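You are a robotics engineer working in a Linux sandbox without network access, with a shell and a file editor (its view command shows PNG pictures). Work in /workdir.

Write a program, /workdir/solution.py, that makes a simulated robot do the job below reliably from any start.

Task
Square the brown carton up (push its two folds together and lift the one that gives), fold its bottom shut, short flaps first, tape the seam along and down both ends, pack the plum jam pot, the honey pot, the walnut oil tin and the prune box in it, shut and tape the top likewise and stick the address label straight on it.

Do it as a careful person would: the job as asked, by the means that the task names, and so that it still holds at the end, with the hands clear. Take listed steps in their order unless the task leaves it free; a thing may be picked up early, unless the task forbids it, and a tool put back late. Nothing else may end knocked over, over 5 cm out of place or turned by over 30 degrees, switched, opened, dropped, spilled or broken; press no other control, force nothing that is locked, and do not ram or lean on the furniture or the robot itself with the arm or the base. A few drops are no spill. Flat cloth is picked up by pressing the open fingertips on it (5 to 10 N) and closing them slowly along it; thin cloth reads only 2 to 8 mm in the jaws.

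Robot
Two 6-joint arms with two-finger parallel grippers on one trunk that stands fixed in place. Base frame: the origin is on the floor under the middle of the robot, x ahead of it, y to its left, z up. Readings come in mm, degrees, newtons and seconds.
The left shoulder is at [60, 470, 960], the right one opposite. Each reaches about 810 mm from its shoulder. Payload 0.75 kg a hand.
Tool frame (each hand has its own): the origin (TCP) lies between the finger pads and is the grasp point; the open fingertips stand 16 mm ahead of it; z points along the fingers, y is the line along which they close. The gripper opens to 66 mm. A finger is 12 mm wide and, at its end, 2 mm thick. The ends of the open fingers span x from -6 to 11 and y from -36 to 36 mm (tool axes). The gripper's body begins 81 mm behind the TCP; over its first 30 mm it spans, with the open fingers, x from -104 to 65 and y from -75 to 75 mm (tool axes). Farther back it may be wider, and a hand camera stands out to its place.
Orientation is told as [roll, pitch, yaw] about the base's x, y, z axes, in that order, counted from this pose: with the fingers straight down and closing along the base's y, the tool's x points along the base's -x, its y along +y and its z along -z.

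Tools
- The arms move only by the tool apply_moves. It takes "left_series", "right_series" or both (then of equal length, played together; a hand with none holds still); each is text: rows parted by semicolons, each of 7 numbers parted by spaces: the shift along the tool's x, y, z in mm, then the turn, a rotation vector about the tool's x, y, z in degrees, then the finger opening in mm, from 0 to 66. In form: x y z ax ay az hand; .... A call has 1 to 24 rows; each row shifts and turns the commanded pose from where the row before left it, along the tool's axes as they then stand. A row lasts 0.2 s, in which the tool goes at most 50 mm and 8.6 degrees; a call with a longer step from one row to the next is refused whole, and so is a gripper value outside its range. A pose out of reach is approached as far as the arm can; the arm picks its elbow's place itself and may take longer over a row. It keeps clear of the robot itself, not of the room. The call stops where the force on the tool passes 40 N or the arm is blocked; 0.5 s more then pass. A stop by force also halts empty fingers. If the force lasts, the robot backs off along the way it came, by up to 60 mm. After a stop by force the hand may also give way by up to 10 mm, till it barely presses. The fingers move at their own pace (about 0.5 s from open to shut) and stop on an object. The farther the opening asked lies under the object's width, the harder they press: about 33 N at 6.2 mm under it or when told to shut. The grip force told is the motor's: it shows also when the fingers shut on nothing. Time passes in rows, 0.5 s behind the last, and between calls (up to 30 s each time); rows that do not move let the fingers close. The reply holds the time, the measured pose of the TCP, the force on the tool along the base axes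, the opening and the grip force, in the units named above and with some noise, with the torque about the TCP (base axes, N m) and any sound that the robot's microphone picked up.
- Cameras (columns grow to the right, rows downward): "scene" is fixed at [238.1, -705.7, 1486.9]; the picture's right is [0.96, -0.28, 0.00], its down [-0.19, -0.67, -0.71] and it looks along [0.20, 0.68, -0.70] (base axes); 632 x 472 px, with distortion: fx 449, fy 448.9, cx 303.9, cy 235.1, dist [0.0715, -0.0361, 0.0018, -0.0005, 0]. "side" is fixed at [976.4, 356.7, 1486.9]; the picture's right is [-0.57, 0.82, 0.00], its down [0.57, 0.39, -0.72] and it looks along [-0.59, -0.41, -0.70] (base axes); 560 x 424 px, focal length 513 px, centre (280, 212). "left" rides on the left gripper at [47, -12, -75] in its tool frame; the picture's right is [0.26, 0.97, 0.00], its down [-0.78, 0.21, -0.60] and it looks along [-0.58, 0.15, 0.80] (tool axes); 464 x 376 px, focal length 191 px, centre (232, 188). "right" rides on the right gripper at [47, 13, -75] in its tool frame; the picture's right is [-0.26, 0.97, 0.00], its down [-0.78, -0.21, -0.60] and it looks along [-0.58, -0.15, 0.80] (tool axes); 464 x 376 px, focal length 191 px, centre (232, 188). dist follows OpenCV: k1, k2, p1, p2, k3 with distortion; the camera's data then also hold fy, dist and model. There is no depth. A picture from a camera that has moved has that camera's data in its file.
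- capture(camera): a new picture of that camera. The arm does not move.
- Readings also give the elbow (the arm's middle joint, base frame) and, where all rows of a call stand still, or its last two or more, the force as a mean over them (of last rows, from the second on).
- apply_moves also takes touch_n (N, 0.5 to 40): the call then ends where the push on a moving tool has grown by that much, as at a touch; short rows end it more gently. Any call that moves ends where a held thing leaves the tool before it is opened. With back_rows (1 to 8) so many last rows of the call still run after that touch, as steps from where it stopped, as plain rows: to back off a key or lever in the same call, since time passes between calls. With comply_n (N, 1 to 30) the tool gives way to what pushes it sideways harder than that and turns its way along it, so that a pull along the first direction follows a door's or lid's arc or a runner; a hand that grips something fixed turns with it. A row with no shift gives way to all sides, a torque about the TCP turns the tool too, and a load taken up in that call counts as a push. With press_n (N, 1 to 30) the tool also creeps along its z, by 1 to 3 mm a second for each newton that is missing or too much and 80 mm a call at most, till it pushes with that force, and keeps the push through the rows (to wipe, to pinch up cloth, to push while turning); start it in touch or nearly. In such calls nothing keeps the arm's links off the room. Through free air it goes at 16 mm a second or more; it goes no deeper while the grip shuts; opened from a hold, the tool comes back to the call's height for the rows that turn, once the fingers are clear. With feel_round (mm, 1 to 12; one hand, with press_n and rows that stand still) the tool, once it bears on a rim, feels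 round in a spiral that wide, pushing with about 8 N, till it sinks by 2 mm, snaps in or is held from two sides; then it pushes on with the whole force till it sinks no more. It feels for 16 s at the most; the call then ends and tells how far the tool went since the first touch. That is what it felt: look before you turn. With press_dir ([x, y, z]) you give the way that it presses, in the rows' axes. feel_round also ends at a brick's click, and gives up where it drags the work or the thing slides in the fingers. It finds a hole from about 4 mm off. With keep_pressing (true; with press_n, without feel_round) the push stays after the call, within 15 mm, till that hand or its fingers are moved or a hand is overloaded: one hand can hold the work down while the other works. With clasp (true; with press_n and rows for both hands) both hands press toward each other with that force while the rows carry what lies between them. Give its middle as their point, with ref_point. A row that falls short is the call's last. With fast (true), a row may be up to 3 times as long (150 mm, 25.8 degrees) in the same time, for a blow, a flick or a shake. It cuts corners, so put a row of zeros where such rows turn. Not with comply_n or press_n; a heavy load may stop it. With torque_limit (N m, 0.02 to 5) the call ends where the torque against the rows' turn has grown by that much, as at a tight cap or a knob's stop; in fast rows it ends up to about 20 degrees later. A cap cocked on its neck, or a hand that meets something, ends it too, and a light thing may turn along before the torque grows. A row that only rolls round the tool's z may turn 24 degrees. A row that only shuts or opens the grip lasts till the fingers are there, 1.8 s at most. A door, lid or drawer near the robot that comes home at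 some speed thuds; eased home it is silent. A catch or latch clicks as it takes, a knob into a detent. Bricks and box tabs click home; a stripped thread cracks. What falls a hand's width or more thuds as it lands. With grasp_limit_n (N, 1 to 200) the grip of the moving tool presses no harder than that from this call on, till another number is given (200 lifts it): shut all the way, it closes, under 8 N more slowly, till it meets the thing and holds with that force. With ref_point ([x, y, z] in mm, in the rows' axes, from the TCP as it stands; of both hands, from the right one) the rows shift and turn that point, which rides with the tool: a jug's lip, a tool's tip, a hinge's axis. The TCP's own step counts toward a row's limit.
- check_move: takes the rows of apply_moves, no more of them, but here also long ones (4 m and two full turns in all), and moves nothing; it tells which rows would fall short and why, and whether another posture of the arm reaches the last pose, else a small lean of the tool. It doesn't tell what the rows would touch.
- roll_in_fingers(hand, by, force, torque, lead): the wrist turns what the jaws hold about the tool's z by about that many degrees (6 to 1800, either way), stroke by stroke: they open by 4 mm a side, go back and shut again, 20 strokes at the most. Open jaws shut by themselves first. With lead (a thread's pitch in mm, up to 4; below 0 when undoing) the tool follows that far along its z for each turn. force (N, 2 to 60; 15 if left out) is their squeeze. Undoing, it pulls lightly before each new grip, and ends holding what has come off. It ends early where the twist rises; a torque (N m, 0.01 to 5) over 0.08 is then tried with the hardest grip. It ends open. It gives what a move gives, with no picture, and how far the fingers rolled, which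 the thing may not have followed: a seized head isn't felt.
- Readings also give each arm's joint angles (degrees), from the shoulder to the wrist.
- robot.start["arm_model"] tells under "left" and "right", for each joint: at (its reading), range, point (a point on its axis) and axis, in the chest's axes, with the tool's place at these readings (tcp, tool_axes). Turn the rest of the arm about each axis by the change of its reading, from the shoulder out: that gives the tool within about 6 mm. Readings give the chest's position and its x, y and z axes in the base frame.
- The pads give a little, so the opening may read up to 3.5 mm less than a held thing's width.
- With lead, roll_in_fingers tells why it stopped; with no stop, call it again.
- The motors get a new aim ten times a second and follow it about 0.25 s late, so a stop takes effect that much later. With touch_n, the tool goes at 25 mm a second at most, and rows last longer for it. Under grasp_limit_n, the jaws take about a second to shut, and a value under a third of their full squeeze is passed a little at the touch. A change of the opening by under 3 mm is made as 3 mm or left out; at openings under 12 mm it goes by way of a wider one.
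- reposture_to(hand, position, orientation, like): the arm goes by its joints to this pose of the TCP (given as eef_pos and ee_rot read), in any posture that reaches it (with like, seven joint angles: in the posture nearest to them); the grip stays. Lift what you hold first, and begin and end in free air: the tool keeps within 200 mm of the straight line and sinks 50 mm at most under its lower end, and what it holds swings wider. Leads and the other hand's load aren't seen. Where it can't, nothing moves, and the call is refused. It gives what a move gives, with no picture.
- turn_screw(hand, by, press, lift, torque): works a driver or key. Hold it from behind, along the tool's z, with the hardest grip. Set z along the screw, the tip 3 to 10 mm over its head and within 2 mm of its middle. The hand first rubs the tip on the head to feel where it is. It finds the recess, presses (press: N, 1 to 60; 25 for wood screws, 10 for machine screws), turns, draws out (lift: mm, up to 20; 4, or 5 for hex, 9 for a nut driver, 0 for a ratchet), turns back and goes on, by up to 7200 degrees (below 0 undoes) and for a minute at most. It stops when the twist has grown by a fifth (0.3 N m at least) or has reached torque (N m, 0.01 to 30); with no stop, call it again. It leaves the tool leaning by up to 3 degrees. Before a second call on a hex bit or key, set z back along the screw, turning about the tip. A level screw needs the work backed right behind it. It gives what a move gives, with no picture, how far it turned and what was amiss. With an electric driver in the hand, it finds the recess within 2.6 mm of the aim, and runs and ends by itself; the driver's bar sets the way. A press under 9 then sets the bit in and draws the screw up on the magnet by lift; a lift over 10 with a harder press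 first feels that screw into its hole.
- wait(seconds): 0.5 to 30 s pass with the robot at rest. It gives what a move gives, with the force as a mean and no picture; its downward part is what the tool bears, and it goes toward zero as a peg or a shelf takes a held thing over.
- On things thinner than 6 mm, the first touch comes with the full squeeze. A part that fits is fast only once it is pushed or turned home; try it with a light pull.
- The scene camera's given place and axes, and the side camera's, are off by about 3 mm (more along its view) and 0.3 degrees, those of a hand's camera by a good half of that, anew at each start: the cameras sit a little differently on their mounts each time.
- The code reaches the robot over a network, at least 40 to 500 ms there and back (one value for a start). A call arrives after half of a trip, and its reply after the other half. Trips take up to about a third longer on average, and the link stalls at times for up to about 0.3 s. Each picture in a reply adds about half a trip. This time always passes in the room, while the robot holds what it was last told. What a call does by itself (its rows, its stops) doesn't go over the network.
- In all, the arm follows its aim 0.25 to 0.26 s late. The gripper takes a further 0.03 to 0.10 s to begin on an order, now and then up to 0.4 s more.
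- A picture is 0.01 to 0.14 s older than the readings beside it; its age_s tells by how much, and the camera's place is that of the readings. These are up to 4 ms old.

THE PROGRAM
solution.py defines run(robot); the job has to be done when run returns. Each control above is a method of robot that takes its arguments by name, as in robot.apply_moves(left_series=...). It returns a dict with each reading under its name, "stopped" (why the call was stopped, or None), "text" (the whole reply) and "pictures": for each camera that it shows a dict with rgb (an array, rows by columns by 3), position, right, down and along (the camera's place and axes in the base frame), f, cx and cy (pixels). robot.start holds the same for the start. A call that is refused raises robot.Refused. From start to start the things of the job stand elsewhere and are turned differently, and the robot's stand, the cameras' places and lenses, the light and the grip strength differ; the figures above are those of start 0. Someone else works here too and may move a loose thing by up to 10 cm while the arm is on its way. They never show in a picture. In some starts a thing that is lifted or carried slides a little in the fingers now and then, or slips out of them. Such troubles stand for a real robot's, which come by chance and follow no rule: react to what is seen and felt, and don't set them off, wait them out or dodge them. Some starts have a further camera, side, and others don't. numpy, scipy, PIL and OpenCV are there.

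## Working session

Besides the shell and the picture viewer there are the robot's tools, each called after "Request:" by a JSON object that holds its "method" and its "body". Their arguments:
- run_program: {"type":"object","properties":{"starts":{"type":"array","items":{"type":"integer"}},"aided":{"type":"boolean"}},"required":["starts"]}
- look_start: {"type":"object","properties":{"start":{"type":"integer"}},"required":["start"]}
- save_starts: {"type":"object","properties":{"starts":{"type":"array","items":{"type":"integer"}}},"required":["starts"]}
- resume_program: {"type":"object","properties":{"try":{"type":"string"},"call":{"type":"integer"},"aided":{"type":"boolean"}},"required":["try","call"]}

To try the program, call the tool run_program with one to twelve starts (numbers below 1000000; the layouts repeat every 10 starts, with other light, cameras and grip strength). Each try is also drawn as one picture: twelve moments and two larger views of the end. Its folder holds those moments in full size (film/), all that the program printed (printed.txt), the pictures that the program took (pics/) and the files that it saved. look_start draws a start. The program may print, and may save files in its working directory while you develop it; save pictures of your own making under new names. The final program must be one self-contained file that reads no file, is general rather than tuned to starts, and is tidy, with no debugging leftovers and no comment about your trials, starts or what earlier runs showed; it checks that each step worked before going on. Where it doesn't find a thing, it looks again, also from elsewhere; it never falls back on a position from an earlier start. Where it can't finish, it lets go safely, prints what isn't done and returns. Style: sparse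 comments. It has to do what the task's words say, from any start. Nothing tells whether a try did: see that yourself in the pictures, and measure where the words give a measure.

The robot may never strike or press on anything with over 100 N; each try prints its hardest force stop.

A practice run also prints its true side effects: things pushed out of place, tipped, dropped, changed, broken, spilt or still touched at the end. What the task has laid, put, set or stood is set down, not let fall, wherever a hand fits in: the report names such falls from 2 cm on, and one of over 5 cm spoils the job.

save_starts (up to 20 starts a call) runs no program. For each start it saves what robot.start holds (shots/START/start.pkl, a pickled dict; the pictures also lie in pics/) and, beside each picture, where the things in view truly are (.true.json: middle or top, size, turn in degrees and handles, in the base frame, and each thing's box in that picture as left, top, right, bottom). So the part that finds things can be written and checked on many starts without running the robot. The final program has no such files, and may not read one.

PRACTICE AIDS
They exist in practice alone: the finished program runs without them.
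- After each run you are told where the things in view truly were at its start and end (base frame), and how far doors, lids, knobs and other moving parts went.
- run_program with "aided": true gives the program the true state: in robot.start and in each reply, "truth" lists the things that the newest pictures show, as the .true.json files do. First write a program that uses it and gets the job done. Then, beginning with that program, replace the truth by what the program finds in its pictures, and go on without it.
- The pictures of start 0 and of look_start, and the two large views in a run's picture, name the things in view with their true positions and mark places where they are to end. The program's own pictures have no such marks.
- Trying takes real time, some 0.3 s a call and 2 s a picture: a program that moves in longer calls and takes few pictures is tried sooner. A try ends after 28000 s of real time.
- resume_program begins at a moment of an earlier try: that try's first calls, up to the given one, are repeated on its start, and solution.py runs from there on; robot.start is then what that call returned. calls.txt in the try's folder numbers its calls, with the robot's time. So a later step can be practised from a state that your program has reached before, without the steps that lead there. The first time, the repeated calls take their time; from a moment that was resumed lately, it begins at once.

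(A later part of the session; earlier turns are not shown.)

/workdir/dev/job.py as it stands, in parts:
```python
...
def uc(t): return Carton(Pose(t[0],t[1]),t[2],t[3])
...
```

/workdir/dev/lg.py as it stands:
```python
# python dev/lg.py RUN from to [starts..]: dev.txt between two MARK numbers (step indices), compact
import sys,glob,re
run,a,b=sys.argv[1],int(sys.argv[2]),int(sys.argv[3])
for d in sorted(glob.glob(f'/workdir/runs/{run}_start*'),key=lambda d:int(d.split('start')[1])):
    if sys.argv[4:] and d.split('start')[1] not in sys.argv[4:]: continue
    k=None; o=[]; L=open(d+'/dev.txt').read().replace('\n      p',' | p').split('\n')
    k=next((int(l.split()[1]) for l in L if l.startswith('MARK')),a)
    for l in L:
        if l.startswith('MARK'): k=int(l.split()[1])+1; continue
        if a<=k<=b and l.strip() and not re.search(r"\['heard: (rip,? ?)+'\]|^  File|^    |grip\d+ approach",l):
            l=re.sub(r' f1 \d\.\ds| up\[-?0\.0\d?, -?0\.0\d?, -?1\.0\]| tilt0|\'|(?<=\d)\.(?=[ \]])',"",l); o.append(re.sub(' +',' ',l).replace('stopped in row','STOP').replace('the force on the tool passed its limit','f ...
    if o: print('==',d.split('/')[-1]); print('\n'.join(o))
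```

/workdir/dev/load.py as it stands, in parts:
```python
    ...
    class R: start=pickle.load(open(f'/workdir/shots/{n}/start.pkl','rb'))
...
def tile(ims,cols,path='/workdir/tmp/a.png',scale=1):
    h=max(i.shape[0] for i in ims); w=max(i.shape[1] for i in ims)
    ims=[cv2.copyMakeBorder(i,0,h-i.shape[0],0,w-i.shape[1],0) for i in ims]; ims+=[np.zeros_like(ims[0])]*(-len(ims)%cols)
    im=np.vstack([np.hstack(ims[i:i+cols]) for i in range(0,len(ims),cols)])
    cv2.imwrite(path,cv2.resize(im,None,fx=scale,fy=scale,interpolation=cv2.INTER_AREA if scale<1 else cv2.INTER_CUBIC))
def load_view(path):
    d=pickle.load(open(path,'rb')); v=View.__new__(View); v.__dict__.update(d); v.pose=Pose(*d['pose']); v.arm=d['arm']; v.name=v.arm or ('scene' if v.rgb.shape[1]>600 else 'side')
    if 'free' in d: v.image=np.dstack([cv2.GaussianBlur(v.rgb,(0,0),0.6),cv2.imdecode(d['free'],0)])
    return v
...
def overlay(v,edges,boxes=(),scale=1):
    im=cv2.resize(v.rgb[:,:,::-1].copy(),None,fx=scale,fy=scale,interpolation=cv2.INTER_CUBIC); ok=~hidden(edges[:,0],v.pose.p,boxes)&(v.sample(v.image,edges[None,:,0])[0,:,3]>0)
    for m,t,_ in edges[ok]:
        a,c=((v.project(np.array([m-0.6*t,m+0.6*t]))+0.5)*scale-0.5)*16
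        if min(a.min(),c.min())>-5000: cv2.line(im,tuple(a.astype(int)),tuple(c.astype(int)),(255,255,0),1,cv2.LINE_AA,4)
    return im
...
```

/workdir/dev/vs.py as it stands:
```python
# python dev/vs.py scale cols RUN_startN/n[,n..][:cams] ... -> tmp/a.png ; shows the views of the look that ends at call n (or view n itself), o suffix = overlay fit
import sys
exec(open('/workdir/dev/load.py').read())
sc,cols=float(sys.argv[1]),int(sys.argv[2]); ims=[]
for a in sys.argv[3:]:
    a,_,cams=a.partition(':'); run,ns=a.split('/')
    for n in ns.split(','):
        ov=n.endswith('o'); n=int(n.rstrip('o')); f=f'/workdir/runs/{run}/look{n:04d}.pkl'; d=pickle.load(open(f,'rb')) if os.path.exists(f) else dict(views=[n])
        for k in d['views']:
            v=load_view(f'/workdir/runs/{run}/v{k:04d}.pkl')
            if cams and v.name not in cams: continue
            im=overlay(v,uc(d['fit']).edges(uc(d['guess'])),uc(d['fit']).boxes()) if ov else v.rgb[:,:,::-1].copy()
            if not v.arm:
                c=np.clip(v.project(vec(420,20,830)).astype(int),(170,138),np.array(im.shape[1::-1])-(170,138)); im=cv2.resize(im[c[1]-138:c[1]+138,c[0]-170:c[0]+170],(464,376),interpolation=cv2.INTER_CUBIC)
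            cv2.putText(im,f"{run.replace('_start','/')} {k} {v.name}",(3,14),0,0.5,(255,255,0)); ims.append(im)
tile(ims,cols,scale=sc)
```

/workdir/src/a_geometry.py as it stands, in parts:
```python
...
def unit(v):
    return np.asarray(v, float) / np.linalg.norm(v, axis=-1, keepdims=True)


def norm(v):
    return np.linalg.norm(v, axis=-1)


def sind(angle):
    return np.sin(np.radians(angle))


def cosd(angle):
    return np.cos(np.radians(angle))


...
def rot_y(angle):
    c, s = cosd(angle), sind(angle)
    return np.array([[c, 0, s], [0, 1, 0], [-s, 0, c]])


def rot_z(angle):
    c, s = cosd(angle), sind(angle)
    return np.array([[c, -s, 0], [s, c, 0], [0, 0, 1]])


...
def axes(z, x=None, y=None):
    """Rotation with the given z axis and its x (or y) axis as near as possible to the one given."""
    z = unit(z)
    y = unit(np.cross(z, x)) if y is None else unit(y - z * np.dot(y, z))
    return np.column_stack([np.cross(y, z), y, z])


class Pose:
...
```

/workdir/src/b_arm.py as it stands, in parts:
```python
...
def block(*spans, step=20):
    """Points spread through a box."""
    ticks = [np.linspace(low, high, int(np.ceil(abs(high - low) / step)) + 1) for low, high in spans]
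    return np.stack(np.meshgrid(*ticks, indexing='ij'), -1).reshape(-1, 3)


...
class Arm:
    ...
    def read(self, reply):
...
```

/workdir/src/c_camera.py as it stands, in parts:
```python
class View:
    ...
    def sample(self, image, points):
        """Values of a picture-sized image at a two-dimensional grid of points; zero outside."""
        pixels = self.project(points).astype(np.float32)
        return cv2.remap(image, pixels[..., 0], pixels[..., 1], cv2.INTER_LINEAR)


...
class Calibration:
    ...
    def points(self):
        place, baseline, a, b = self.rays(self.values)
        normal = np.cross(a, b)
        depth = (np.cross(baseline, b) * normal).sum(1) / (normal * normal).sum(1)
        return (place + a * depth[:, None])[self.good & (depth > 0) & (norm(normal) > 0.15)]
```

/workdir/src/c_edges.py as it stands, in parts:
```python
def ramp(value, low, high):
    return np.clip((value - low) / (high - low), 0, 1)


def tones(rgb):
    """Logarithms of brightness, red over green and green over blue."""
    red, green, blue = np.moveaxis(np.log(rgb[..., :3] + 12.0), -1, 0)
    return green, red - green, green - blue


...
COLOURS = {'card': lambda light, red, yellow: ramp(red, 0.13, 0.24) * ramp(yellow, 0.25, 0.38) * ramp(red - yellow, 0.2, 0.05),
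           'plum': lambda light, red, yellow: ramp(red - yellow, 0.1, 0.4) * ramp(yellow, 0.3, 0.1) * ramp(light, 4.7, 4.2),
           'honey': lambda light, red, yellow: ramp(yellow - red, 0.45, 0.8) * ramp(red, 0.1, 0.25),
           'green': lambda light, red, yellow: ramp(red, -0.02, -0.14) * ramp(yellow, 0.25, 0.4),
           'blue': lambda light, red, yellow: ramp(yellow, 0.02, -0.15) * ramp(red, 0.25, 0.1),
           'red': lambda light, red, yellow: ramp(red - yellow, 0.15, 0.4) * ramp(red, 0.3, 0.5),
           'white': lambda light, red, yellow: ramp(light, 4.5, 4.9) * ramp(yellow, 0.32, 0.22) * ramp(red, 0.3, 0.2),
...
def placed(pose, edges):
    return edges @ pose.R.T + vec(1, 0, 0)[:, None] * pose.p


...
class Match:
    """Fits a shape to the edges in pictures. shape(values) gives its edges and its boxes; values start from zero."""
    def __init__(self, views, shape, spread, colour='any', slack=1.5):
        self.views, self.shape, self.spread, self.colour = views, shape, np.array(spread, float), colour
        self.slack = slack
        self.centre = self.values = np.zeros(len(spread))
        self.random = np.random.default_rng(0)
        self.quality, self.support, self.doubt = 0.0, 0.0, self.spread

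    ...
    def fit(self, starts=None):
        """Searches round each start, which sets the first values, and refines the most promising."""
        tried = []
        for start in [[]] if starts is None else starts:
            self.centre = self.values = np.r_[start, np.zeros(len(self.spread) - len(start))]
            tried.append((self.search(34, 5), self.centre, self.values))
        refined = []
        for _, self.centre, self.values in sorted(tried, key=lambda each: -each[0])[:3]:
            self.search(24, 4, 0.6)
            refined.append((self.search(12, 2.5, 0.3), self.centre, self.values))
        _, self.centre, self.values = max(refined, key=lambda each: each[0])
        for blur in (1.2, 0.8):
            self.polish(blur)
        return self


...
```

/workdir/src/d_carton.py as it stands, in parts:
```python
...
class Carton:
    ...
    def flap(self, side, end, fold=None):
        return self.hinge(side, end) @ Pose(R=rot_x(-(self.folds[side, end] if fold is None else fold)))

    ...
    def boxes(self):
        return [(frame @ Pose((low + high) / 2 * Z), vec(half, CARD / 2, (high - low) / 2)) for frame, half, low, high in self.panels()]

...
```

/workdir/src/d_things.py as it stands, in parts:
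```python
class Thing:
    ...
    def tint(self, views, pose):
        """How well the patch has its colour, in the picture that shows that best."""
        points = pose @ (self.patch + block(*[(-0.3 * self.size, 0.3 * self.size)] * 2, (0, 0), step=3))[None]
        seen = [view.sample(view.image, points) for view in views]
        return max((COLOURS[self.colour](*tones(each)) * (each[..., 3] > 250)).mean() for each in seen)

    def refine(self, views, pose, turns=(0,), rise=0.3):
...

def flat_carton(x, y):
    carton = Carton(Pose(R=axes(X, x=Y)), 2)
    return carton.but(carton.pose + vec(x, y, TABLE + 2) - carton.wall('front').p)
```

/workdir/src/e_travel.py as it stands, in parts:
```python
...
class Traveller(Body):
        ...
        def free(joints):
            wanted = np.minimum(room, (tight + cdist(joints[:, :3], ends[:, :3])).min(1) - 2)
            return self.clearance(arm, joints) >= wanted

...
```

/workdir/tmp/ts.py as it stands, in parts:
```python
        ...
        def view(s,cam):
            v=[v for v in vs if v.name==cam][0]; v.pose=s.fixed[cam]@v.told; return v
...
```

```bash
cd /workdir && python dev/lg.py 079 0 8 5 | cut -c1-190
```

```text
== 079_start5
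align scene [ 5.9 -3.9 -0 3.8] q0.77 n170 True
align side [ 1.7 -3.2 0.1 -0.3] q0.73 n125 True
gauge [-6.5 2 0.3] cpu14
 plum jam pot [410.1 239.4 740 ] 0 err[-0.0, -0.3, 0.0] yaw0.0
 honey pot [353 328.9 740 ] 0 err[0.4, -0.4, 0.0] yaw0.0
 walnut oil tin [546.5 287.4 740 ] 167 err[0.6, -0.0, 0.0] yaw-0.2
 prune box [453.4 386.9 740 ] 39 err[-0.9, 0.0, 0.0] yaw0.6
 tape gun [651.5 81.4 769 ] 95 err[0.3, -0.7, 0.0] yaw-0.0
 label [ 427.2 -346.3 815 ] 6 err[-0.1, 0.9, 0.0] yaw0.1
 carton q0.75 err[-0.9, 0.5, 0.1] yaw-0.0 sh0.0 worst1 p[418.6 -40.9 746.3] az85.2 up[1.0, -0.08, -0.0] sh2 
L75 hold_flat:56 q0.70 n118 err[-0.5, 0.1, 0.1] yaw-0.2 sh-0.0 worst1 | p[418.6 -40.9 746.3] az85.2 up[1.0, -0.08, -0.0] sh2 
L88 hold_flat:64 q0.68 n103 err[-1.1, 0.2, 0.1] yaw-0.0 sh-0.0 worst1 | p[461.5 -61.7 746.3] az83.6 up[0.99, -0.11, 0.0] sh2 
L106 raise_flap:93 q0.53 n75 err[-2.2, -0.8, -2.1] yaw-1.0 tilt2 sh-0.0 worst11 BAD | p[481.1 -60 748.4] az89.0 up[1.0, -0.02, -0.02] sh2 bb=-33
L120 raise_flap:98 q0.60 n96 err[0.3, 0.5, 0.1] yaw-0.1 sh0.0 worst3 | p[470.9 -49.5 746.3] az90.4 up[1.0, 0.01, 0.0] sh2 bb=-46
L127 take_flap:38 q0.69 n118 err[0.0, -0.3, 0.1] yaw-0.1 sh-0.0 worst3 | p[470.9 -49.5 746.3] az90.4 up[1.0, 0.01, 0.0] sh2 bb=-46
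 grip132 take_flap:41 r w2.3
L138 open_sleeve:111 q0.61 n88 err[4.7, 3.4, -5.2] yaw-2.0 tilt3 sh-0.4 {bb: -11} worst18 BAD | p[472.6 -46.4 751.5] az90.0 up[1.0, 0.0, -0.04] sh2 bb=-46
L169 open_sleeve:122 q0.63 n82 err[-0.2, 2.3, -3.3] yaw-0.3 tilt2 sh-0.5 {bb: -8} worst9 | p[470.8 -2 821.7] az90.1 up[1.0, 0.0, -0.07] sh69 bb=-48
L176 stand_up:129 q0.68 n128 err[-1.0, 1.7, -4.3] yaw-0.3 tilt2 sh-0.0 {bb: -9} worst10 BAD | p[470.5 -2.1 822.9] az90.2 up[1.0, 0.0, -0.08] sh69 bb=-48
L185 stand_up:138 q0.60 n121 err[0.3, 1.3, -0.5] yaw-0.1 sh1.0 {rb: 6} worst9 BAD | p[418.6 -30.4 867 ] az42.8 sh67 bb=-33
L190 take_flap:38 q0.57 n111 err[0.4, 0.9, -0.1] yaw-0.1 sh0.2 worst4 | p[418.3 -30.4 867.1] az42.8 sh67 bb=-33
 grip195 take_flap:41 l w2.5
L208 squeeze:151 q0.69 n126 err[-0.0, 2.1, -0.1] yaw-0.1 tilt1 sh0.0 worst5 | p[420.7 -27.9 869.6] az44.8 sh135 fb=-15 bb=-29
L230 square_up:164 q0.66 n185 err[-1.9, 0.6, 0.2] yaw0.0 sh0.8 worst4 | p[377.2 40.8 866.3] az46.1 sh89 fb=-37 bb=-39
L239 fold_short_flaps:74 q0.63 n113 err[-0.5, 1.1, 0.1] yaw0.1 sh-0.0 worst4 | p[377.2 40.9 866.4] az46.0 sh89 fb=-37 bb=-39
L254 fold_short_flaps:79 q0.62 n134 err[-0.2, -0.2, 0.0] yaw-0.3 sh0.3 worst2 | p[375.7 41.2 866.5] az46.7 sh88 fb=-37 bt=3 bb=-39 lb=57 rb=58
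L268 fold_long_flaps:107 q0.64 n142 err[0.3, 0.1, 0.1] yaw-0.5 sh-0.4 worst5 | p[375.7 41.2 866.4] az46.7 sh88 fb=-37 bb=-39 lb=57 rb=58
L290 fold_long_flaps:112 q0.68 n163 err[0.2, 0.7, 0.2] yaw-0.0 sh0.1 {bt: 5} worst7 | p[365.7 47.3 866.3] az45.2 sh88 ft=3 fb=-36 bb=90 lb=90 rb=90
L311 fold_long_flaps:117 q0.56 n122 err[0.3, 1.2, 0.3] yaw0.3 sh0.5 worst4 | p[370.9 41.7 866.2] az45.0 sh88 fb=90 bt=6 bb=90 lb=90 rb=90
L323 fold_long_flaps:123 q0.53 n141 err[0.4, 0.4, 0.2] yaw-0.1 sh-0.5 {ft: -6, bt: 4} worst8 | p[365.9 47.5 866.3] az45.5 sh88 ft=6 fb=90 bb=90 lb=93 rb=90
S329 find:116 tape gun [651.5 80.4 769 ] 95 err[0.3, -1.7, 0.0] yaw0.2 0.0s
S334 close_in:130 tape gun [652.2 81.5 769 ] 95 err[0.9, -0.7, 0.0] yaw-0.1 0.0s
 grip339 take_gun:30 l w23.0
H345 run_tape:51 [186.4 33.7 1.9] g-33.0 w21.6 roller[-149.4 29.2 -50.3] TRUE [186.5 33 -0.5] [ 2.6 -34.7 -1.3] roller[-148.7 19.5 -51.4]
H360 run_tape:56 [187.1 32.8 2.5] g-36.1 w21.6 roller[-69.8 -9 15.6] TRUE [187 32.9 0.6] [ -1.5 -34.6 1.3] roller[-72.1 -4.9 15.1]
H368 run_tape:59 [187.3 32.3 1.3] g-34.4 w21.6 roller[83.7 2.8 15 ] TRUE [188 33.4 0.5] [ -0.5 -34.2 1.1] roller[81.7 3.4 14.6]
H380 run_tape:67 [189.2 32.9 0.7] g-34.2 w21.9 roller[120.1 1 -52.2] TRUE [188.6 32.8 1.3] [ -0.4 -33.8 -1.1] roller[122.9 2.9 -54.8]
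 >> 381 None [heard: snap]
H383 return_gun:73 [188.9 32.8 1 ] g-34.4 w21.9 roller[175.7 2.2 54.5] TRUE [188 33 1.1] [ -0.4 -34.1 -1.9] roller[181.3 3.2 51 ]
 MOVED 392 red tape gun [550.0, 226.0, 1099.0] [680.0, 222.0, 769.0] 0
S392 return_gun:84 tape gun [639.8 78.9 769 ] 96 err[2.0, -1.1, 0.0] yaw-0.2 0.0s
L403 turn_over:23 q0.56 n103 err[0.7, 0.1, 0.1] yaw-0.8 sh1.4 {bt: 4, rb: -7} worst9 BAD | p[369.5 44.3 866.4] az45.3 sh88 fb=90 bb=90 lb=90 rb=90
 >> 409 None [heard: thud]
 >> 413 STOP 4 (left hand): force a []
 MOVED 416 plum jam pot [418.0, 238.0, 771.0] [415.0, 246.0, 771.0] 0
L419 turn_over:32 q0.43 n66 f2 3.0s err[-64.4, -117.6, 0.1] yaw-1.0 sh0.0 {lt: -76, rt: 57} worst136 BAD | p[461.4 145.6 792.4] az53.0 sh88 fb=90 bb=90 lt=76 lb=90 rt=-57 rb=90
FAILED packing at 422: Failure(the right arm finds no way to [391 55 957]) File "/workdir/dev/job.py", line 97, in main
```

```bash
cd /workdir && python - <<'E'
import sys; sys.path.insert(0,'dev'); from sub import sub
sub('src/c_edges.py',
("ramp(red - yellow, 0.15, 0.4) * ramp(red, 0.3, 0.5)","ramp(red - yellow, 0.08, 0.25) * ramp(red, 0.25, 0.4)"),
("        _, self.centre, self.values = max(refined, key=lambda each: each[0])","        self.score, self.centre, self.values = max(refined, key=lambda each: each[0])"),
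("self.quality, self.support, self.doubt = 0.0, 0.0, self.spread","self.score, self.quality, self.support, self.doubt = 0.0, 0.0, 0.0, self.spread"))
sub('src/d_things.py',
("""        seen = [view.sample(view.image, points) for view in views]
        return max((COLOURS[self.colour](*tones(each)) * (each[..., 3] > 250)).mean() for each in seen)
""","""        seen = [each[each[..., 3] > 250] for view in views for each in [view.sample(view.image, points)]]
        return max(COLOURS[self.colour](*tones(each)).sum() / max(len(each), 0.15 * points.shape[1]) for each in seen)
"""),
("def flat_carton(","""def flap_match(views, carton, flap, folds):
    \"\"\"Fits the fold of one flap, starting from each of these angles.\"\"\"
    def shape(values):
        folded = carton.but(folds={flap: values[0]})
        return placed(folded.flap(*flap), PANEL_EDGES[flap[0] in LONG][1]), folded.boxes()

    return Match(views, shape, [7], 'card').fit([[fold] for fold in folds])


def flat_carton("""))
E
cat > tmp/fs.py <<'E'
exec(open('/workdir/dev/load.py').read())
out=[]
for run in sys.argv[2:]:
  for f in sorted(_g.glob(f'/workdir/runs/079_start{run}/look*.pkl')):
    d=pickle.load(open(f,'rb'))
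    if not d['true'] or not d['where'].startswith(('fold_','spread','square_up','pack','turn_over')): continue
    vs=[load_view(f'/workdir/runs/079_start{run}/v{k:04d}.pkl') for k in d['views']]; c,t=uc(d['fit']),uc(d['true'])
    if norm(c.pose.p-t.pose.p)>8 or abs(t.pose.R[2,2])<0.98: continue
    end=TOP if c.pose.R[2,2]>0 else BOTTOM
    for side in LONG+SHORT:
        fl=(side,end)
        if uc(d['guess']).folds[fl]==uc(d['before']).folds[fl]: continue
        for noside in (0,1):
            V=[v for v in vs if not(noside and v.name=='side')]
            if noside and len(V)==len(vs): continue
            t0=time.time(); tr=t.folds[fl]
            own=flap_match(V,c,fl,[tr]); alts=[flap_match(V,c,fl,[k]) for k in range(-60,91,15) if abs(k-tr)>25]; alts=[a for a in alts if abs(a.values[0]-tr)>18]
            out.append((run,int(f[-8:-4]),d['where'],side,end,len(V),tr,(own.values[0],own.score,own.quality,own.support),[(a.values[0],a.score,a.quality,a.support) for a in alts],time.time()-t0))
pickle.dump(out,open(f'/workdir/tmp/fs{sys.argv[1]}.pkl','wb'))
E
(OMP_NUM_THREADS=1 python tmp/fs.py a 0 1 2 3 4 & OMP_NUM_THREADS=1 python tmp/fs.py b 5 6 7 8 9; wait); python - <<'E'
import pickle,numpy as np,collections
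o=pickle.load(open('/workdir/tmp/fsa.pkl','rb'))+pickle.load(open('/workdir/tmp/fsb.pkl','rb'))
g=collections.defaultdict(list)
for run,n,w,side,end,nv,tr,own,alts,t in o:
    b=max(alts,key=lambda a:a[1]); g[w,side,end].append((own[1],b[1],own[1]-b[1],b[0],tr,nv,own[0]-tr,run,n))
for k,v in g.items():
    a=np.array([x[:7] for x in v]); i=a[:,2].argmin(); print(k,len(v),'own',a[:,0].min().round(1),np.median(a[:,0]).round(1),'alt',np.median(a[:,1]).round(1),a[:,1].max().round(1),'diff',a[:,2].min().round(1),np.median(a[:,2]).round(1),'err',abs(a[:,6]).max().round(),'worst',np.round(v[i][:6],1),v[i][7:])
print(np.mean([x[-1] for x in o]))
E
```

```text
('square_up:164', 'front', -1) 20 own 3.4 11.9 alt -0.0 2.9 diff 0.7 12.4 err 6.0 worst [  3.4   2.8   0.7   1.2 -36.1   3. ] ('6', 234)
('square_up:164', 'back', -1) 20 own 1.1 3.6 alt -0.2 2.2 diff 2.6 3.9 err 1.0 worst [  4.3   1.7   2.6   4.3 -38.7   3. ] ('5', 230)
('square_up:164', 'left', -1) 12 own 1.6 3.6 alt 0.1 4.6 diff 1.8 3.7 err 4.0 worst [ 1.6 -0.2  1.8 90.7  0.   3. ] ('7', 229)
('square_up:164', 'right', -1) 20 own 1.3 3.6 alt 0.8 3.5 diff 0.1 3.7 err 3.0 worst [ 1.3  1.2  0.1 93.4 -1.3  3. ] ('9', 233)
('fold_short_flaps:79', 'left', -1) 20 own 5.4 10.7 alt -1.1 2.3 diff 4.8 11.6 err 3.0 worst [ 5.4  0.6  4.8 -0.3 57.   3. ] ('5', 254)
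('fold_short_flaps:79', 'right', -1) 20 own 2.9 7.8 alt -1.2 1.8 diff 4.3 8.3 err 4.0 worst [ 2.9 -1.4  4.3 -4.9 56.   3. ] ('9', 257)
('fold_long_flaps:112', 'back', -1) 20 own 0.7 4.6 alt 0.4 2.3 diff -0.1 3.8 err 3.0 worst [  0.9   1.   -0.1 -47.3  90.3   4. ] ('4', 286)
('fold_long_flaps:112', 'left', -1) 20 own 0.0 2.2 alt 0.3 3.0 diff -0.9 1.4 err 4.0 worst [ 1.   1.9 -0.9 66.7 90.   3. ] ('6', 294)
('fold_long_flaps:112', 'right', -1) 20 own 4.9 7.6 alt 0.4 5.5 diff 2.8 6.8 err 2.0 worst [ 4.9  2.2  2.8 25.5 90.   3. ] ('8', 293)
('fold_long_flaps:117', 'front', -1) 18 own 1.1 5.1 alt 0.3 3.3 diff 0.1 5.7 err 1.0 worst [ 2.4  2.3  0.1 26.1 90.3  3. ] ('4', 307)
('turn_over:32', 'front', 1) 10 own 2.2 8.3 alt 1.0 4.6 diff -0.6 7.5 err 3.0 worst [ 2.2  2.8 -0.6 78.9  1.3  3. ] ('6', 424)
('turn_over:32', 'back', 1) 10 own -1.8 3.7 alt 0.5 4.6 diff -0.9 3.7 err 3.0 worst [-1.8 -0.9 -0.9 45.1  1.3  3. ] ('6', 424)
('turn_over:32', 'left', 1) 10 own 2.3 4.5 alt 1.4 3.8 diff 1.5 3.1 err 8.0 worst [ 2.6  1.1  1.5 34.1  0.   3. ] ('6', 424)
('turn_over:32', 'right', 1) 10 own 0.7 4.0 alt -0.1 3.3 diff -1.0 3.3 err 6.0 worst [ 0.7  1.7 -1.  12.1 86.4  3. ] ('7', 428)
('spread:57', 'left', 1) 10 own 3.4 5.1 alt 1.2 4.4 diff 2.7 3.6 err 3.0 worst [  5.1   2.4   2.7  13.5 -37.7   4. ] ('4', 444)
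('spread:57', 'right', 1) 10 own 2.1 4.0 alt 1.1 3.7 diff 0.5 2.8 err 1.0 worst [  2.5   2.    0.5   5.3 -36.8   4. ] ('3', 448)
('spread:57', 'front', 1) 10 own -1.3 2.3 alt 0.4 3.2 diff -2.0 1.0 err 2.0 worst [ -1.3   0.7  -2.   93.4 -36.4   4. ] ('7', 477)
('spread:57', 'back', 1) 10 own 2.7 5.7 alt 2.5 5.0 diff 0.8 4.6 err 3.0 worst [  5.8   5.    0.8  97.9 -38.1   4. ] ('4', 468)
('fold_short_flaps:79', 'left', 1) 10 own 3.4 10.2 alt -1.8 2.6 diff 2.3 11.9 err 2.0 worst [  3.4   1.1   2.3  76.4 -41.2   3. ] ('7', 625)
('fold_short_flaps:79', 'right', 1) 10 own 5.0 7.5 alt -0.9 2.7 diff 5.8 7.1 err 4.0 worst [  5.   -0.8   5.8 -29.9  58.7   3. ] ('6', 615)
('fold_long_flaps:112', 'front', 1) 10 own 0.8 3.4 alt 0.4 1.7 diff 0.8 2.6 err 4.0 worst [ 0.8  0.   0.8 15.  90.3  3. ] ('9', 655)
('fold_long_flaps:112', 'left', 1) 10 own 0.8 3.2 alt 0.4 2.4 diff 0.6 1.9 err 4.0 worst [ 0.8  0.2  0.6 60.  90.   3. ] ('9', 655)
('fold_long_flaps:112', 'right', 1) 10 own 1.5 5.6 alt 0.2 3.9 diff 1.5 5.5 err 2.0 worst [ 1.500e+00 -1.000e-01  1.500e+00  4.840e+01  1.228e+02  4.000e+00] ('7', 660)
('fold_long_flaps:117', 'back', 1) 10 own 3.1 5.1 alt -0.1 1.0 diff 2.7 5.4 err 2.0 worst [ 3.1  0.3  2.7 26.2 91.1  3. ] ('7', 680)
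0.23392958424308083
```

```bash
cd /workdir && python dev/lg.py 079 8 8 | cut -c1-170; python dev/vs.py 0.8 4 079_start3/$(grep -o '^L[0-9]* lay_label' runs/079_start3/dev.txt | tr -dc '0-9\n' | paste -sd,) 079_start4/$(grep -o '^L[0-9]* lay_label' runs/079_start4/dev.txt | tr -dc '0-9\n' | paste -sd,)
```

```text
== 079_start3
S757 find:116 label [ 408.3 -345.7 815 ] -1 err[-0.5, -0.9, 0.0] yaw0.0 0.0s
S763 close_in:130 label [ 408.6 -347.1 815 ] -1 err[-0.1, -2.3, 0.0] yaw-0.0 0.0s
 grip773 take_label:17 r w3.1
L781 lay_label:30 q0.49 n100 err[-0.9, 0.8, 0.2] yaw0.3 sh-0.3 {lb: 6, rt: -6} worst8 | p[393.2 36.7 792.3] az48.6 sh87 ft=90 fb=90 bt=90 bb=89 lt=90 lb=90 rt=90 rb=88
 MOVED 804 address label [412.0, 22.0, 930.0] [417.0, 19.0, 845.0] 0
L807 lay_label:41 q0.49 n121 err[-2.4, 2.5, 0.3] yaw-0.4 sh-0.5 {rt: -7} worst10 BAD | p[394.5 36.3 792.2] az48.8 sh87 ft=90 fb=89 bt=90 bb=90 lt=90 lb=96 rt=90 rb=88
== 079_start4
S755 find:116 label [ 419.8 -339 815 ] 0 err[0.2, 0.1, 0.0] yaw0.2 0.0s
S761 close_in:130 label [ 421 -339.6 815 ] 0 err[1.4, -0.5, 0.0] yaw0.0 0.0s
 grip767 take_label:17 r w2.1
L775 lay_label:30 q0.47 n109 err[-1.2, 0.6, 0.1] yaw0.6 sh-0.0 worst4 | p[398.7 27.8 792.3] az47.9 sh88 ft=90 fb=90 bt=90 bb=96 lt=90 lb=89 rt=90 rb=94
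 MOVED 798 address label [411.0, 3.0, 930.0] [415.0, 0.0, 846.0] 0
L801 lay_label:41 q0.51 n137 err[-2.9, 1.8, 0.2] yaw-0.6 sh-1.1 worst7 | p[400.9 24.7 792.2] az48.7 sh88 ft=90 fb=91 bt=90 bb=96 lt=90 lb=89 rt=90 rb=94
== 079_start9
S761 find:116 label [ 517.7 -358.8 815 ] -11 err[-0.1, 1.0, 0.0] yaw-0.2 0.0s
S766 close_in:130 label [ 515.5 -359 815 ] -11 err[-2.4, 0.7, 0.0] yaw-0.5 0.0s
 grip772 take_label:17 r w3.0
L781 lay_label:30 q0.46 n131 err[0.0, 0.5, 0.2] yaw-0.2 sh-0.4 {rt: -7} worst9 BAD | p[395.6 29.1 792.2] az56.1 sh87 ft=90 fb=90 bt=90 bb=87 lt=90 lb=85 rt=90 rb=92
 MOVED 804 address label [432.0, 22.0, 932.0] [432.0, 21.0, 845.0] 0
L807 lay_label:41 q0.51 n143 err[-1.9, 0.6, 0.1] yaw-0.4 sh-0.5 {lt: -9} worst11 BAD | p[396.6 29.5 792.2] az56.6 sh87 ft=90 fb=90 bt=90 bb=87 lt=90 lb=85 rt=90 rb=92
```

View /workdir/tmp/a.png

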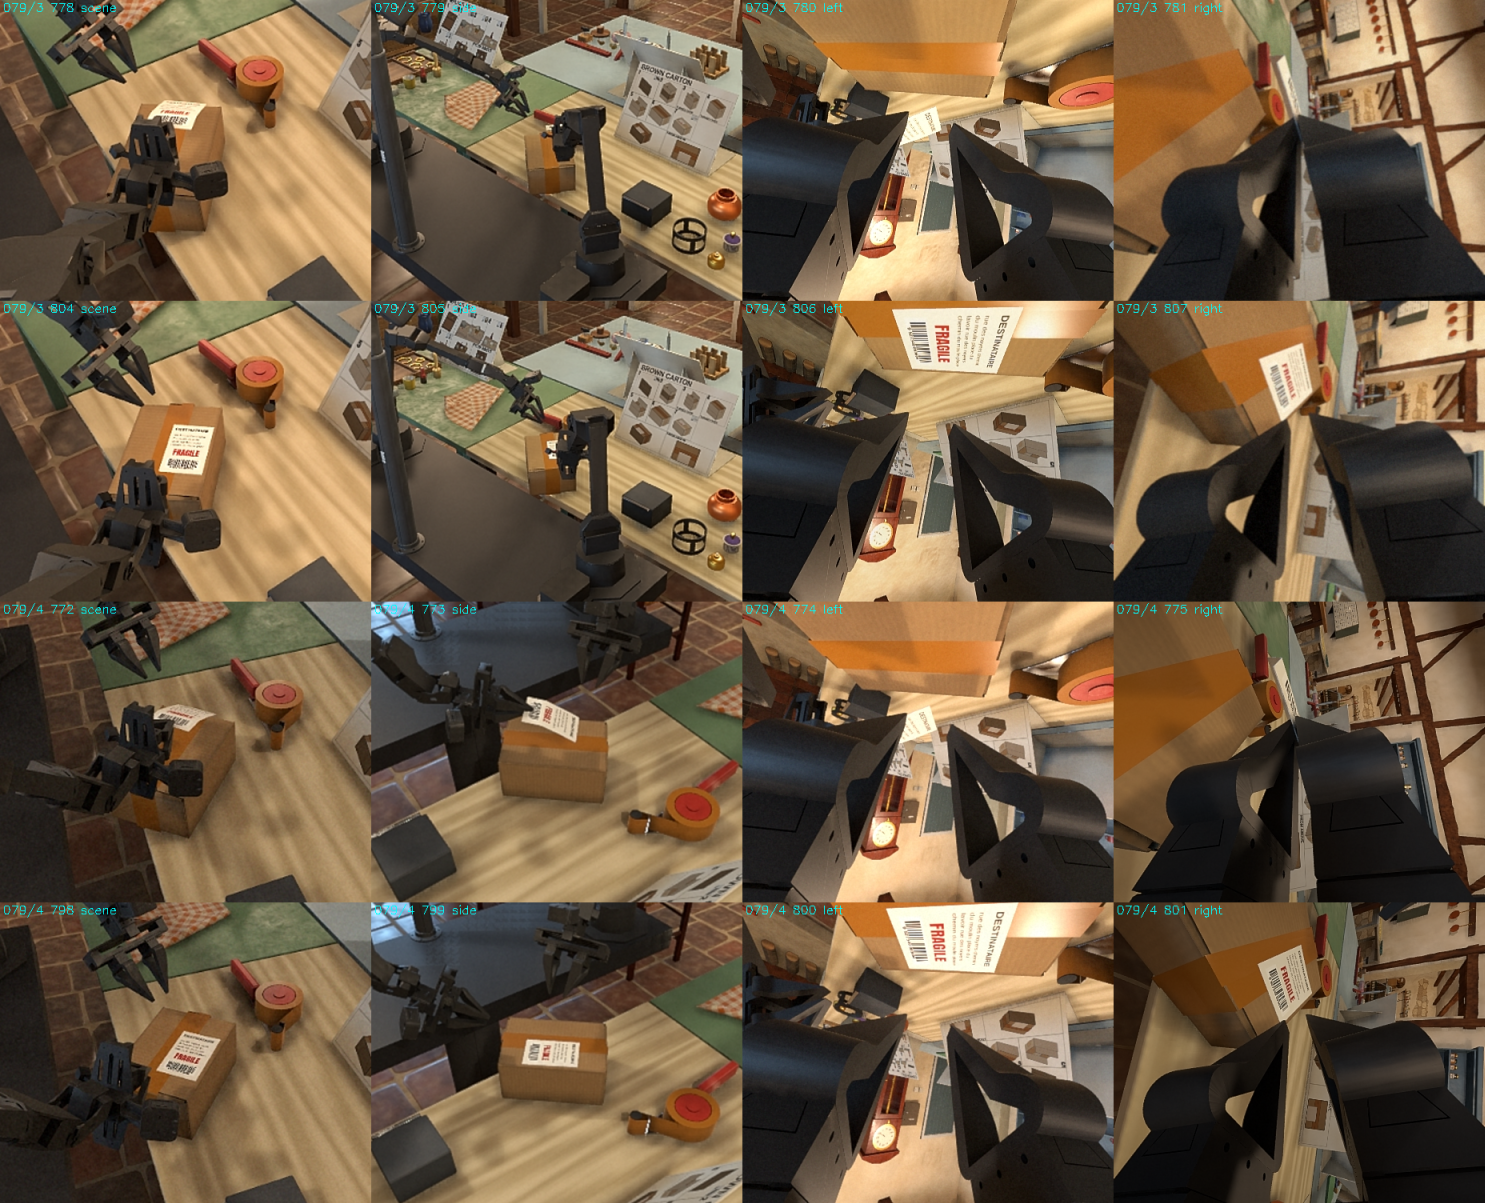

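```bash
cd /workdir && cat > tmp/tc.py <<'E'
exec(open('/workdir/dev/load.py').read())
def orange(views, face):
    patches = face @ (block((-9, 9), (-12, 12), (0, 0), step=3) + np.outer((0, 45, -45), Y)[:, None])
    gains = []
    for view in views:
        seen = view.sample(view.image, patches)
        shares = [np.median(chroma[free]) if free.mean() > 0.3 else None for chroma, free in zip(sum(tones(seen)[1:]), seen[..., 3] > 250)]
        sides=[s for s in shares[1:] if s is not None]
        gains.append(shares[0]-np.mean(sides) if shares[0] is not None and sides and unit(view.pose.p - face.p) @ face.R[:, 2] > 0.2 else None)
    return gains
for run in range(10):
  for f in sorted(_g.glob(f'/workdir/runs/079_start{run}/look*.pkl')):
    d=pickle.load(open(f,'rb'))
    if d['where'] not in('turn_over:23','fold_long_flaps:123','lay_label:30'): continue
    vs=[load_view(f'/workdir/runs/079_start{run}/v{k:04d}.pkl') for k in d['views']]; c=uc(d['fit']); top=Pose(c.pose.p+(HEIGHT/2+2)*Z,rot_z(c.pose.yaw))
    faces=[top@Pose((-113.5,0,-22),rot_y(-90))]+[top@Pose((a,0,0)) for a in(-70,0,70)]+[top@Pose((113.5,0,-22),rot_y(90))]
    print(run,d['where'][:9],' | '.join(' '.join(f'{v.name[:2]}{g:.2f}' for v,g in zip(vs,orange(vs,F)) if g is not None).ljust(22) for F in faces))
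E
python tmp/tc.py | sort -k2,2 -s
cat > tmp/lb.py <<'E'
exec(open('/workdir/dev/load.py').read())
def held_label(root, values):
    turn, bend, curl, along, across = values
    edges = placed(Pose(R=rot_z(turn)) @ Pose((43 + along, across, 0)), THINGS['label'].edges)
    edges = edges[THINGS['label'].edges[:, 0, 0] > -35]
    reach, side, _ = edges[:, 0].T
    edges = np.array([piece @ rot_y(bend + curl * x / 100).T for piece, x in zip(edges, reach)])
    chord = bend + curl * reach / 200
    edges[:, 0] = np.c_[reach * cosd(chord), side, -reach * sind(chord)]
    return placed(root, edges), []
ims=[]
for run,n in ((3,781),(4,775),(9,781)):
    d=pickle.load(open(f'/workdir/runs/079_start{run}/look{n:04d}.pkl','rb')); vs=[load_view(f'/workdir/runs/079_start{run}/v{k:04d}.pkl') for k in d['views']]
    R=Pose(*vs[-1].tools[1][:2]); root=R@Pose(TIP,axes(Y,x=Z))
    for V in [vs[:3],vs[:1],vs[2:3]]:
        m=Match(V,lambda v:held_label(root,v),(6,8,12,3,3),'white').fit([(0,0,20),(0,10,40),(0,20,20)]); print(run,len(V),m.values,m.quality,m.support,m.doubt)
        if len(V)==3: ims+=[overlay(v,held_label(root,m.values)[0],scale=2)[150:600,200:700] for v in V]
tile(ims,3,scale=0.8)
E
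python tmp/lb.py
```

```text
0 fold_long                        | le-0.01                | le-0.03 ri-0.01        | si-0.03 ri-0.00        | si-0.01               
1 fold_long                        | le0.00                 | le-0.04 ri0.01         |                        |                       
2 fold_long                        | si0.04                 |                        | si0.04 le-0.10         | si0.12                
3 fold_long si-0.00                | si-0.03 le-0.01        | le-0.05 ri-0.03        | ri0.01                 |                       
3 fold_long si0.00                 | si-0.03 le-0.04        | le-0.07 ri0.01         | ri-0.00                |                       
4 fold_long                        | le-0.01                | le-0.04 ri-0.03        | ri0.01                 |                       
4 fold_long sc-0.04                | le-0.01                | le-0.04 ri-0.02        | ri0.02                 |                       
5 fold_long sc0.01 si-0.01         | sc-0.00 si0.00 le-0.00 | sc-0.02 le-0.02 ri-0.02 | ri-0.00                |                       
6 fold_long                        | sc-0.01 si-0.01 le-0.01 | le-0.06 ri-0.02        | sc-0.03 ri-0.01        | sc0.00                
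6 fold_long                        | sc-0.04 si-0.04 le0.01 | le-0.04 ri0.00         | sc-0.01 ri-0.01        | sc0.00                
7 fold_long sc-0.01                | le-0.01                | le-0.05 ri0.06         | si-0.02                | si-0.00               
7 fold_long sc0.01                 | sc-0.01 le-0.02        | le-0.06 ri-0.05        | si0.03 ri0.02          | si0.00                
8 fold_long                        | sc-0.02 le0.00         | le-0.06 ri-0.05        | sc-0.01 si-0.03 ri0.01 | si-0.00               
9 fold_long sc-0.00                | sc-0.04 le-0.03        | le-0.06 ri0.02         | si0.00 ri0.00          | si-0.00               
9 fold_long sc-0.00                | sc-0.05 le-0.02        | si-0.06 le-0.02 ri-0.03 | si-0.02 ri-0.02        | si0.01                
3 lay_label si0.80                 | le0.85                 | le0.66 ri0.58          | sc-0.57 le0.53 ri0.61  |                       
4 lay_label                        | si0.54 le0.80          | si0.76 le0.66 ri0.69   | sc-0.47 si0.68 le0.59 ri0.73 |                       
9 lay_label sc0.75                 | si-0.18 le0.81         | si0.48 le0.68 ri0.62   | sc0.64 si0.40 le0.23 ri0.26 | si0.60                
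0 turn_over sc0.93 ri0.86          | sc0.81 si-0.08 ri0.54  | sc0.79 si-0.31 ri0.45  | sc0.78 si-0.58         | si0.61 le0.59         
1 turn_over ri0.85                 | sc0.80 si0.65 ri0.48   | sc0.79 si0.61 ri0.38   | sc0.79 si0.51          | le-0.00               
3 turn_over ri0.82                 | sc0.79 ri0.40          | sc0.78 ri0.28          | sc0.73 si0.76          | le0.57                
4 turn_over sc0.95 ri0.87          | sc0.79 si0.47 ri0.50   | sc0.80 si0.53 ri0.39   | sc0.79 si0.61          | le0.63                
5 turn_over ri0.88                 | ri0.60                 | ri0.49                 |                        | le0.60                
6 turn_over ri0.86                 | sc0.67 si0.76 ri0.49   | sc0.68 si0.79 ri0.43   | si0.80                 | le0.66                
7 turn_over ri0.89                 | sc0.82 si0.36 ri0.45   | sc0.79 si0.25 ri0.32   | sc0.79 si0.16          | le0.60                
9 turn_over sc0.87 ri0.87          | sc0.79 si0.38 ri0.40   | sc0.78 si0.45 ri0.25   | sc0.76 si0.39          | le0.64                
3 3 [-0.3  3.3 18.2  0.7  0.6] 0.7494780096717609 30.7285983965422 [1.6 2.8 6.2 1.  1.7]
3 1 [-2.2  0.1 23.2 -0.   0.6] 0.7612583069035778 18.270199365685865 [2.5 4.5 9.  3.  2. ]
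3 1 [-0.4  2.  22.8  0.6  0.3] 0.6526408908782215 12.400176926686209 [2.4 3.5 8.  1.  2.9]
4 3 [-0.6  6.1 18.9 -1.7 -0.5] 0.8012155374145897 48.874147782289974 [1.5 2.4 5.6 0.9 1.7]
4 1 [-2.5  4.8 21.7  0.  -0.6] 0.6374890463093665 15.299737111424797 [3.9 4.3 8.6 3.  2.4]
4 1 [ 0.8  4.1 21.6 -2.   0.4] 0.7287139054794969 12.388136393151447 [2.3 3.6 8.2 1.  2.9]
9 3 [-1.1  1.1 21.   3.5  0.8] 0.7885285730764411 48.88877153073935 [1.2 2.4 5.3 0.8 1.4]
9 1 [-1.1  0.4 20.8  0.  -0.2] 0.673847580683381 15.498494355717764 [3.7 4.3 8.7 3.  2.4]
9 1 [-1.3  0.5 23.4  2.9  0.1] 0.6879605401363493 13.071250262590636 [2.4 3.5 7.7 1.  2.9]
```

View /workdir/tmp/a.png

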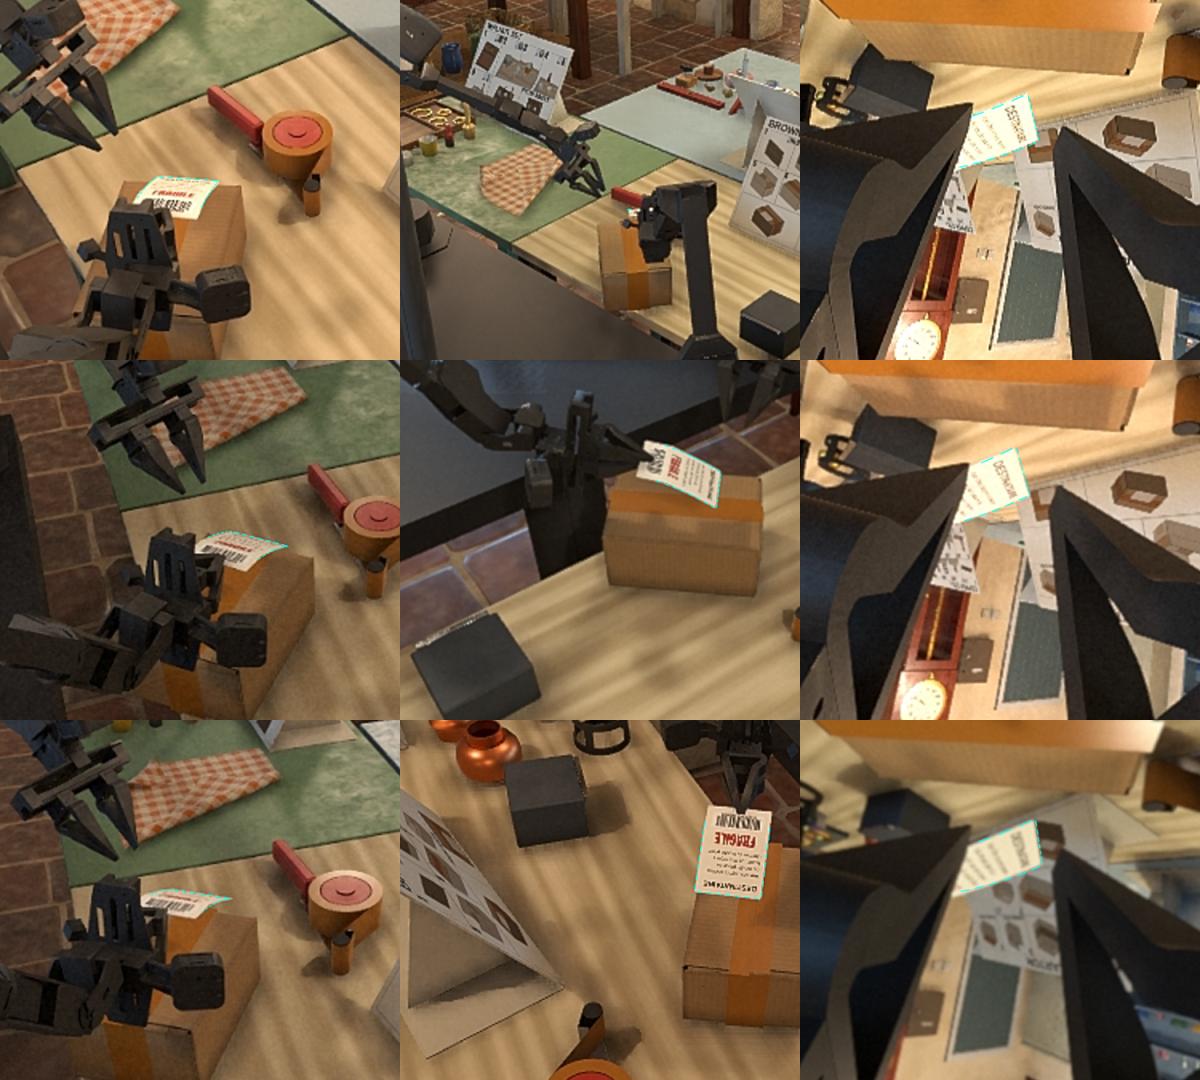

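```bash
cd /workdir && python dev/lg.py 079 3 4 1 | cut -c1-200; n=$(grep -o '^L[0-9]* turn_over:23' runs/079_start1/dev.txt | cut -d' ' -f1| tr -dc '0-9\n'); h=$(grep -o '^H[0-9]*' runs/079_start1/dev.txt | tr -dc '0-9\n' | tail -3| paste -sd,); python dev/vs.py 0.8 4 079_start1/$n 079_start1/$h
```

```text
== 079_start1
S327 find:116 tape gun [633.3 71 769 ] 91 err[2.6, -1.7, 0.0] yaw0.4 0.0s
S334 close_in:130 tape gun [633.2 71.5 769 ] 90 err[2.6, -1.2, 0.0] yaw0.2 0.0s
 grip339 take_gun:30 l w22.5
H344 run_tape:51 [182.5 32.9 2.6] g-48.8 w21.8 roller[-147.3 -24.9 -48.6] TRUE [181 34.4 3.1] [ -4.1 -49.9 1.6] roller[-145.5 -25.1 -46.8]
 >> 358 None [heard: snap, rip]
H359 run_tape:56 [183.6 32.5 4.2] g-50.1 w21.8 roller[-71.5 -1.2 14.8] TRUE [183.3 34.4 3 ] [ 0 -50.8 0.6] roller[-71.5 -4.6 14.8]
H367 run_tape:59 [185.6 32 2 ] g-49.3 w21.8 roller[84.1 -0.9 14.5] TRUE [184.4 34.3 3 ] [ 0.9 -50.7 0.6] roller[83.9 -4.9 15.2]
H379 run_tape:67 [187 32.2 1.4] g-48.1 w22.0 roller[117.7 4.3 -51.9] TRUE [184.7 34.1 2.5] [ -0.5 -50.5 -2.1] roller[124.9 -2.7 -57.6]
H382 return_gun:73 [187.1 32.7 1.2] g-48.9 w22.0 roller[177.9 -3 50.2] TRUE [184.5 34.2 2.5] [ -0.3 -50.5 -2.4] roller[186.8 -6.8 46.2]
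 >> 383 None [heard: snap]
 MOVED 391 red tape gun [549.0, 229.0, 1095.0] [670.0, 216.0, 769.0] 0
S391 return_gun:84 tape gun [639.6 72.8 769 ] 96 err[0.7, 0.0, 0.0] yaw-0.1 0.0s
L402 turn_over:23 q0.51 n172 err[-1.4, 1.4, -0.3] yaw-0.1 sh0.7 {lb: -6} worst8 | p[380.3 42.3 866.4] az46.6 sh87 fb=90 bb=90 lb=90 rb=90
 MOVED 414 walnut oil tin [534.0, 261.0, 770.0] [555.0, 304.0, 770.0] 0
L417 turn_over:32 q0.29 n65 f2 3.5s err[-37.0, 79.2, -26.1] yaw-41.8 tilt93 sh0.7 worst337 BAD | p[434 -51.2 818.6] az105.4 up[0.96, 0.27, 0.0] sh87 fb=90 bb=90 lb=90 rb=90
```

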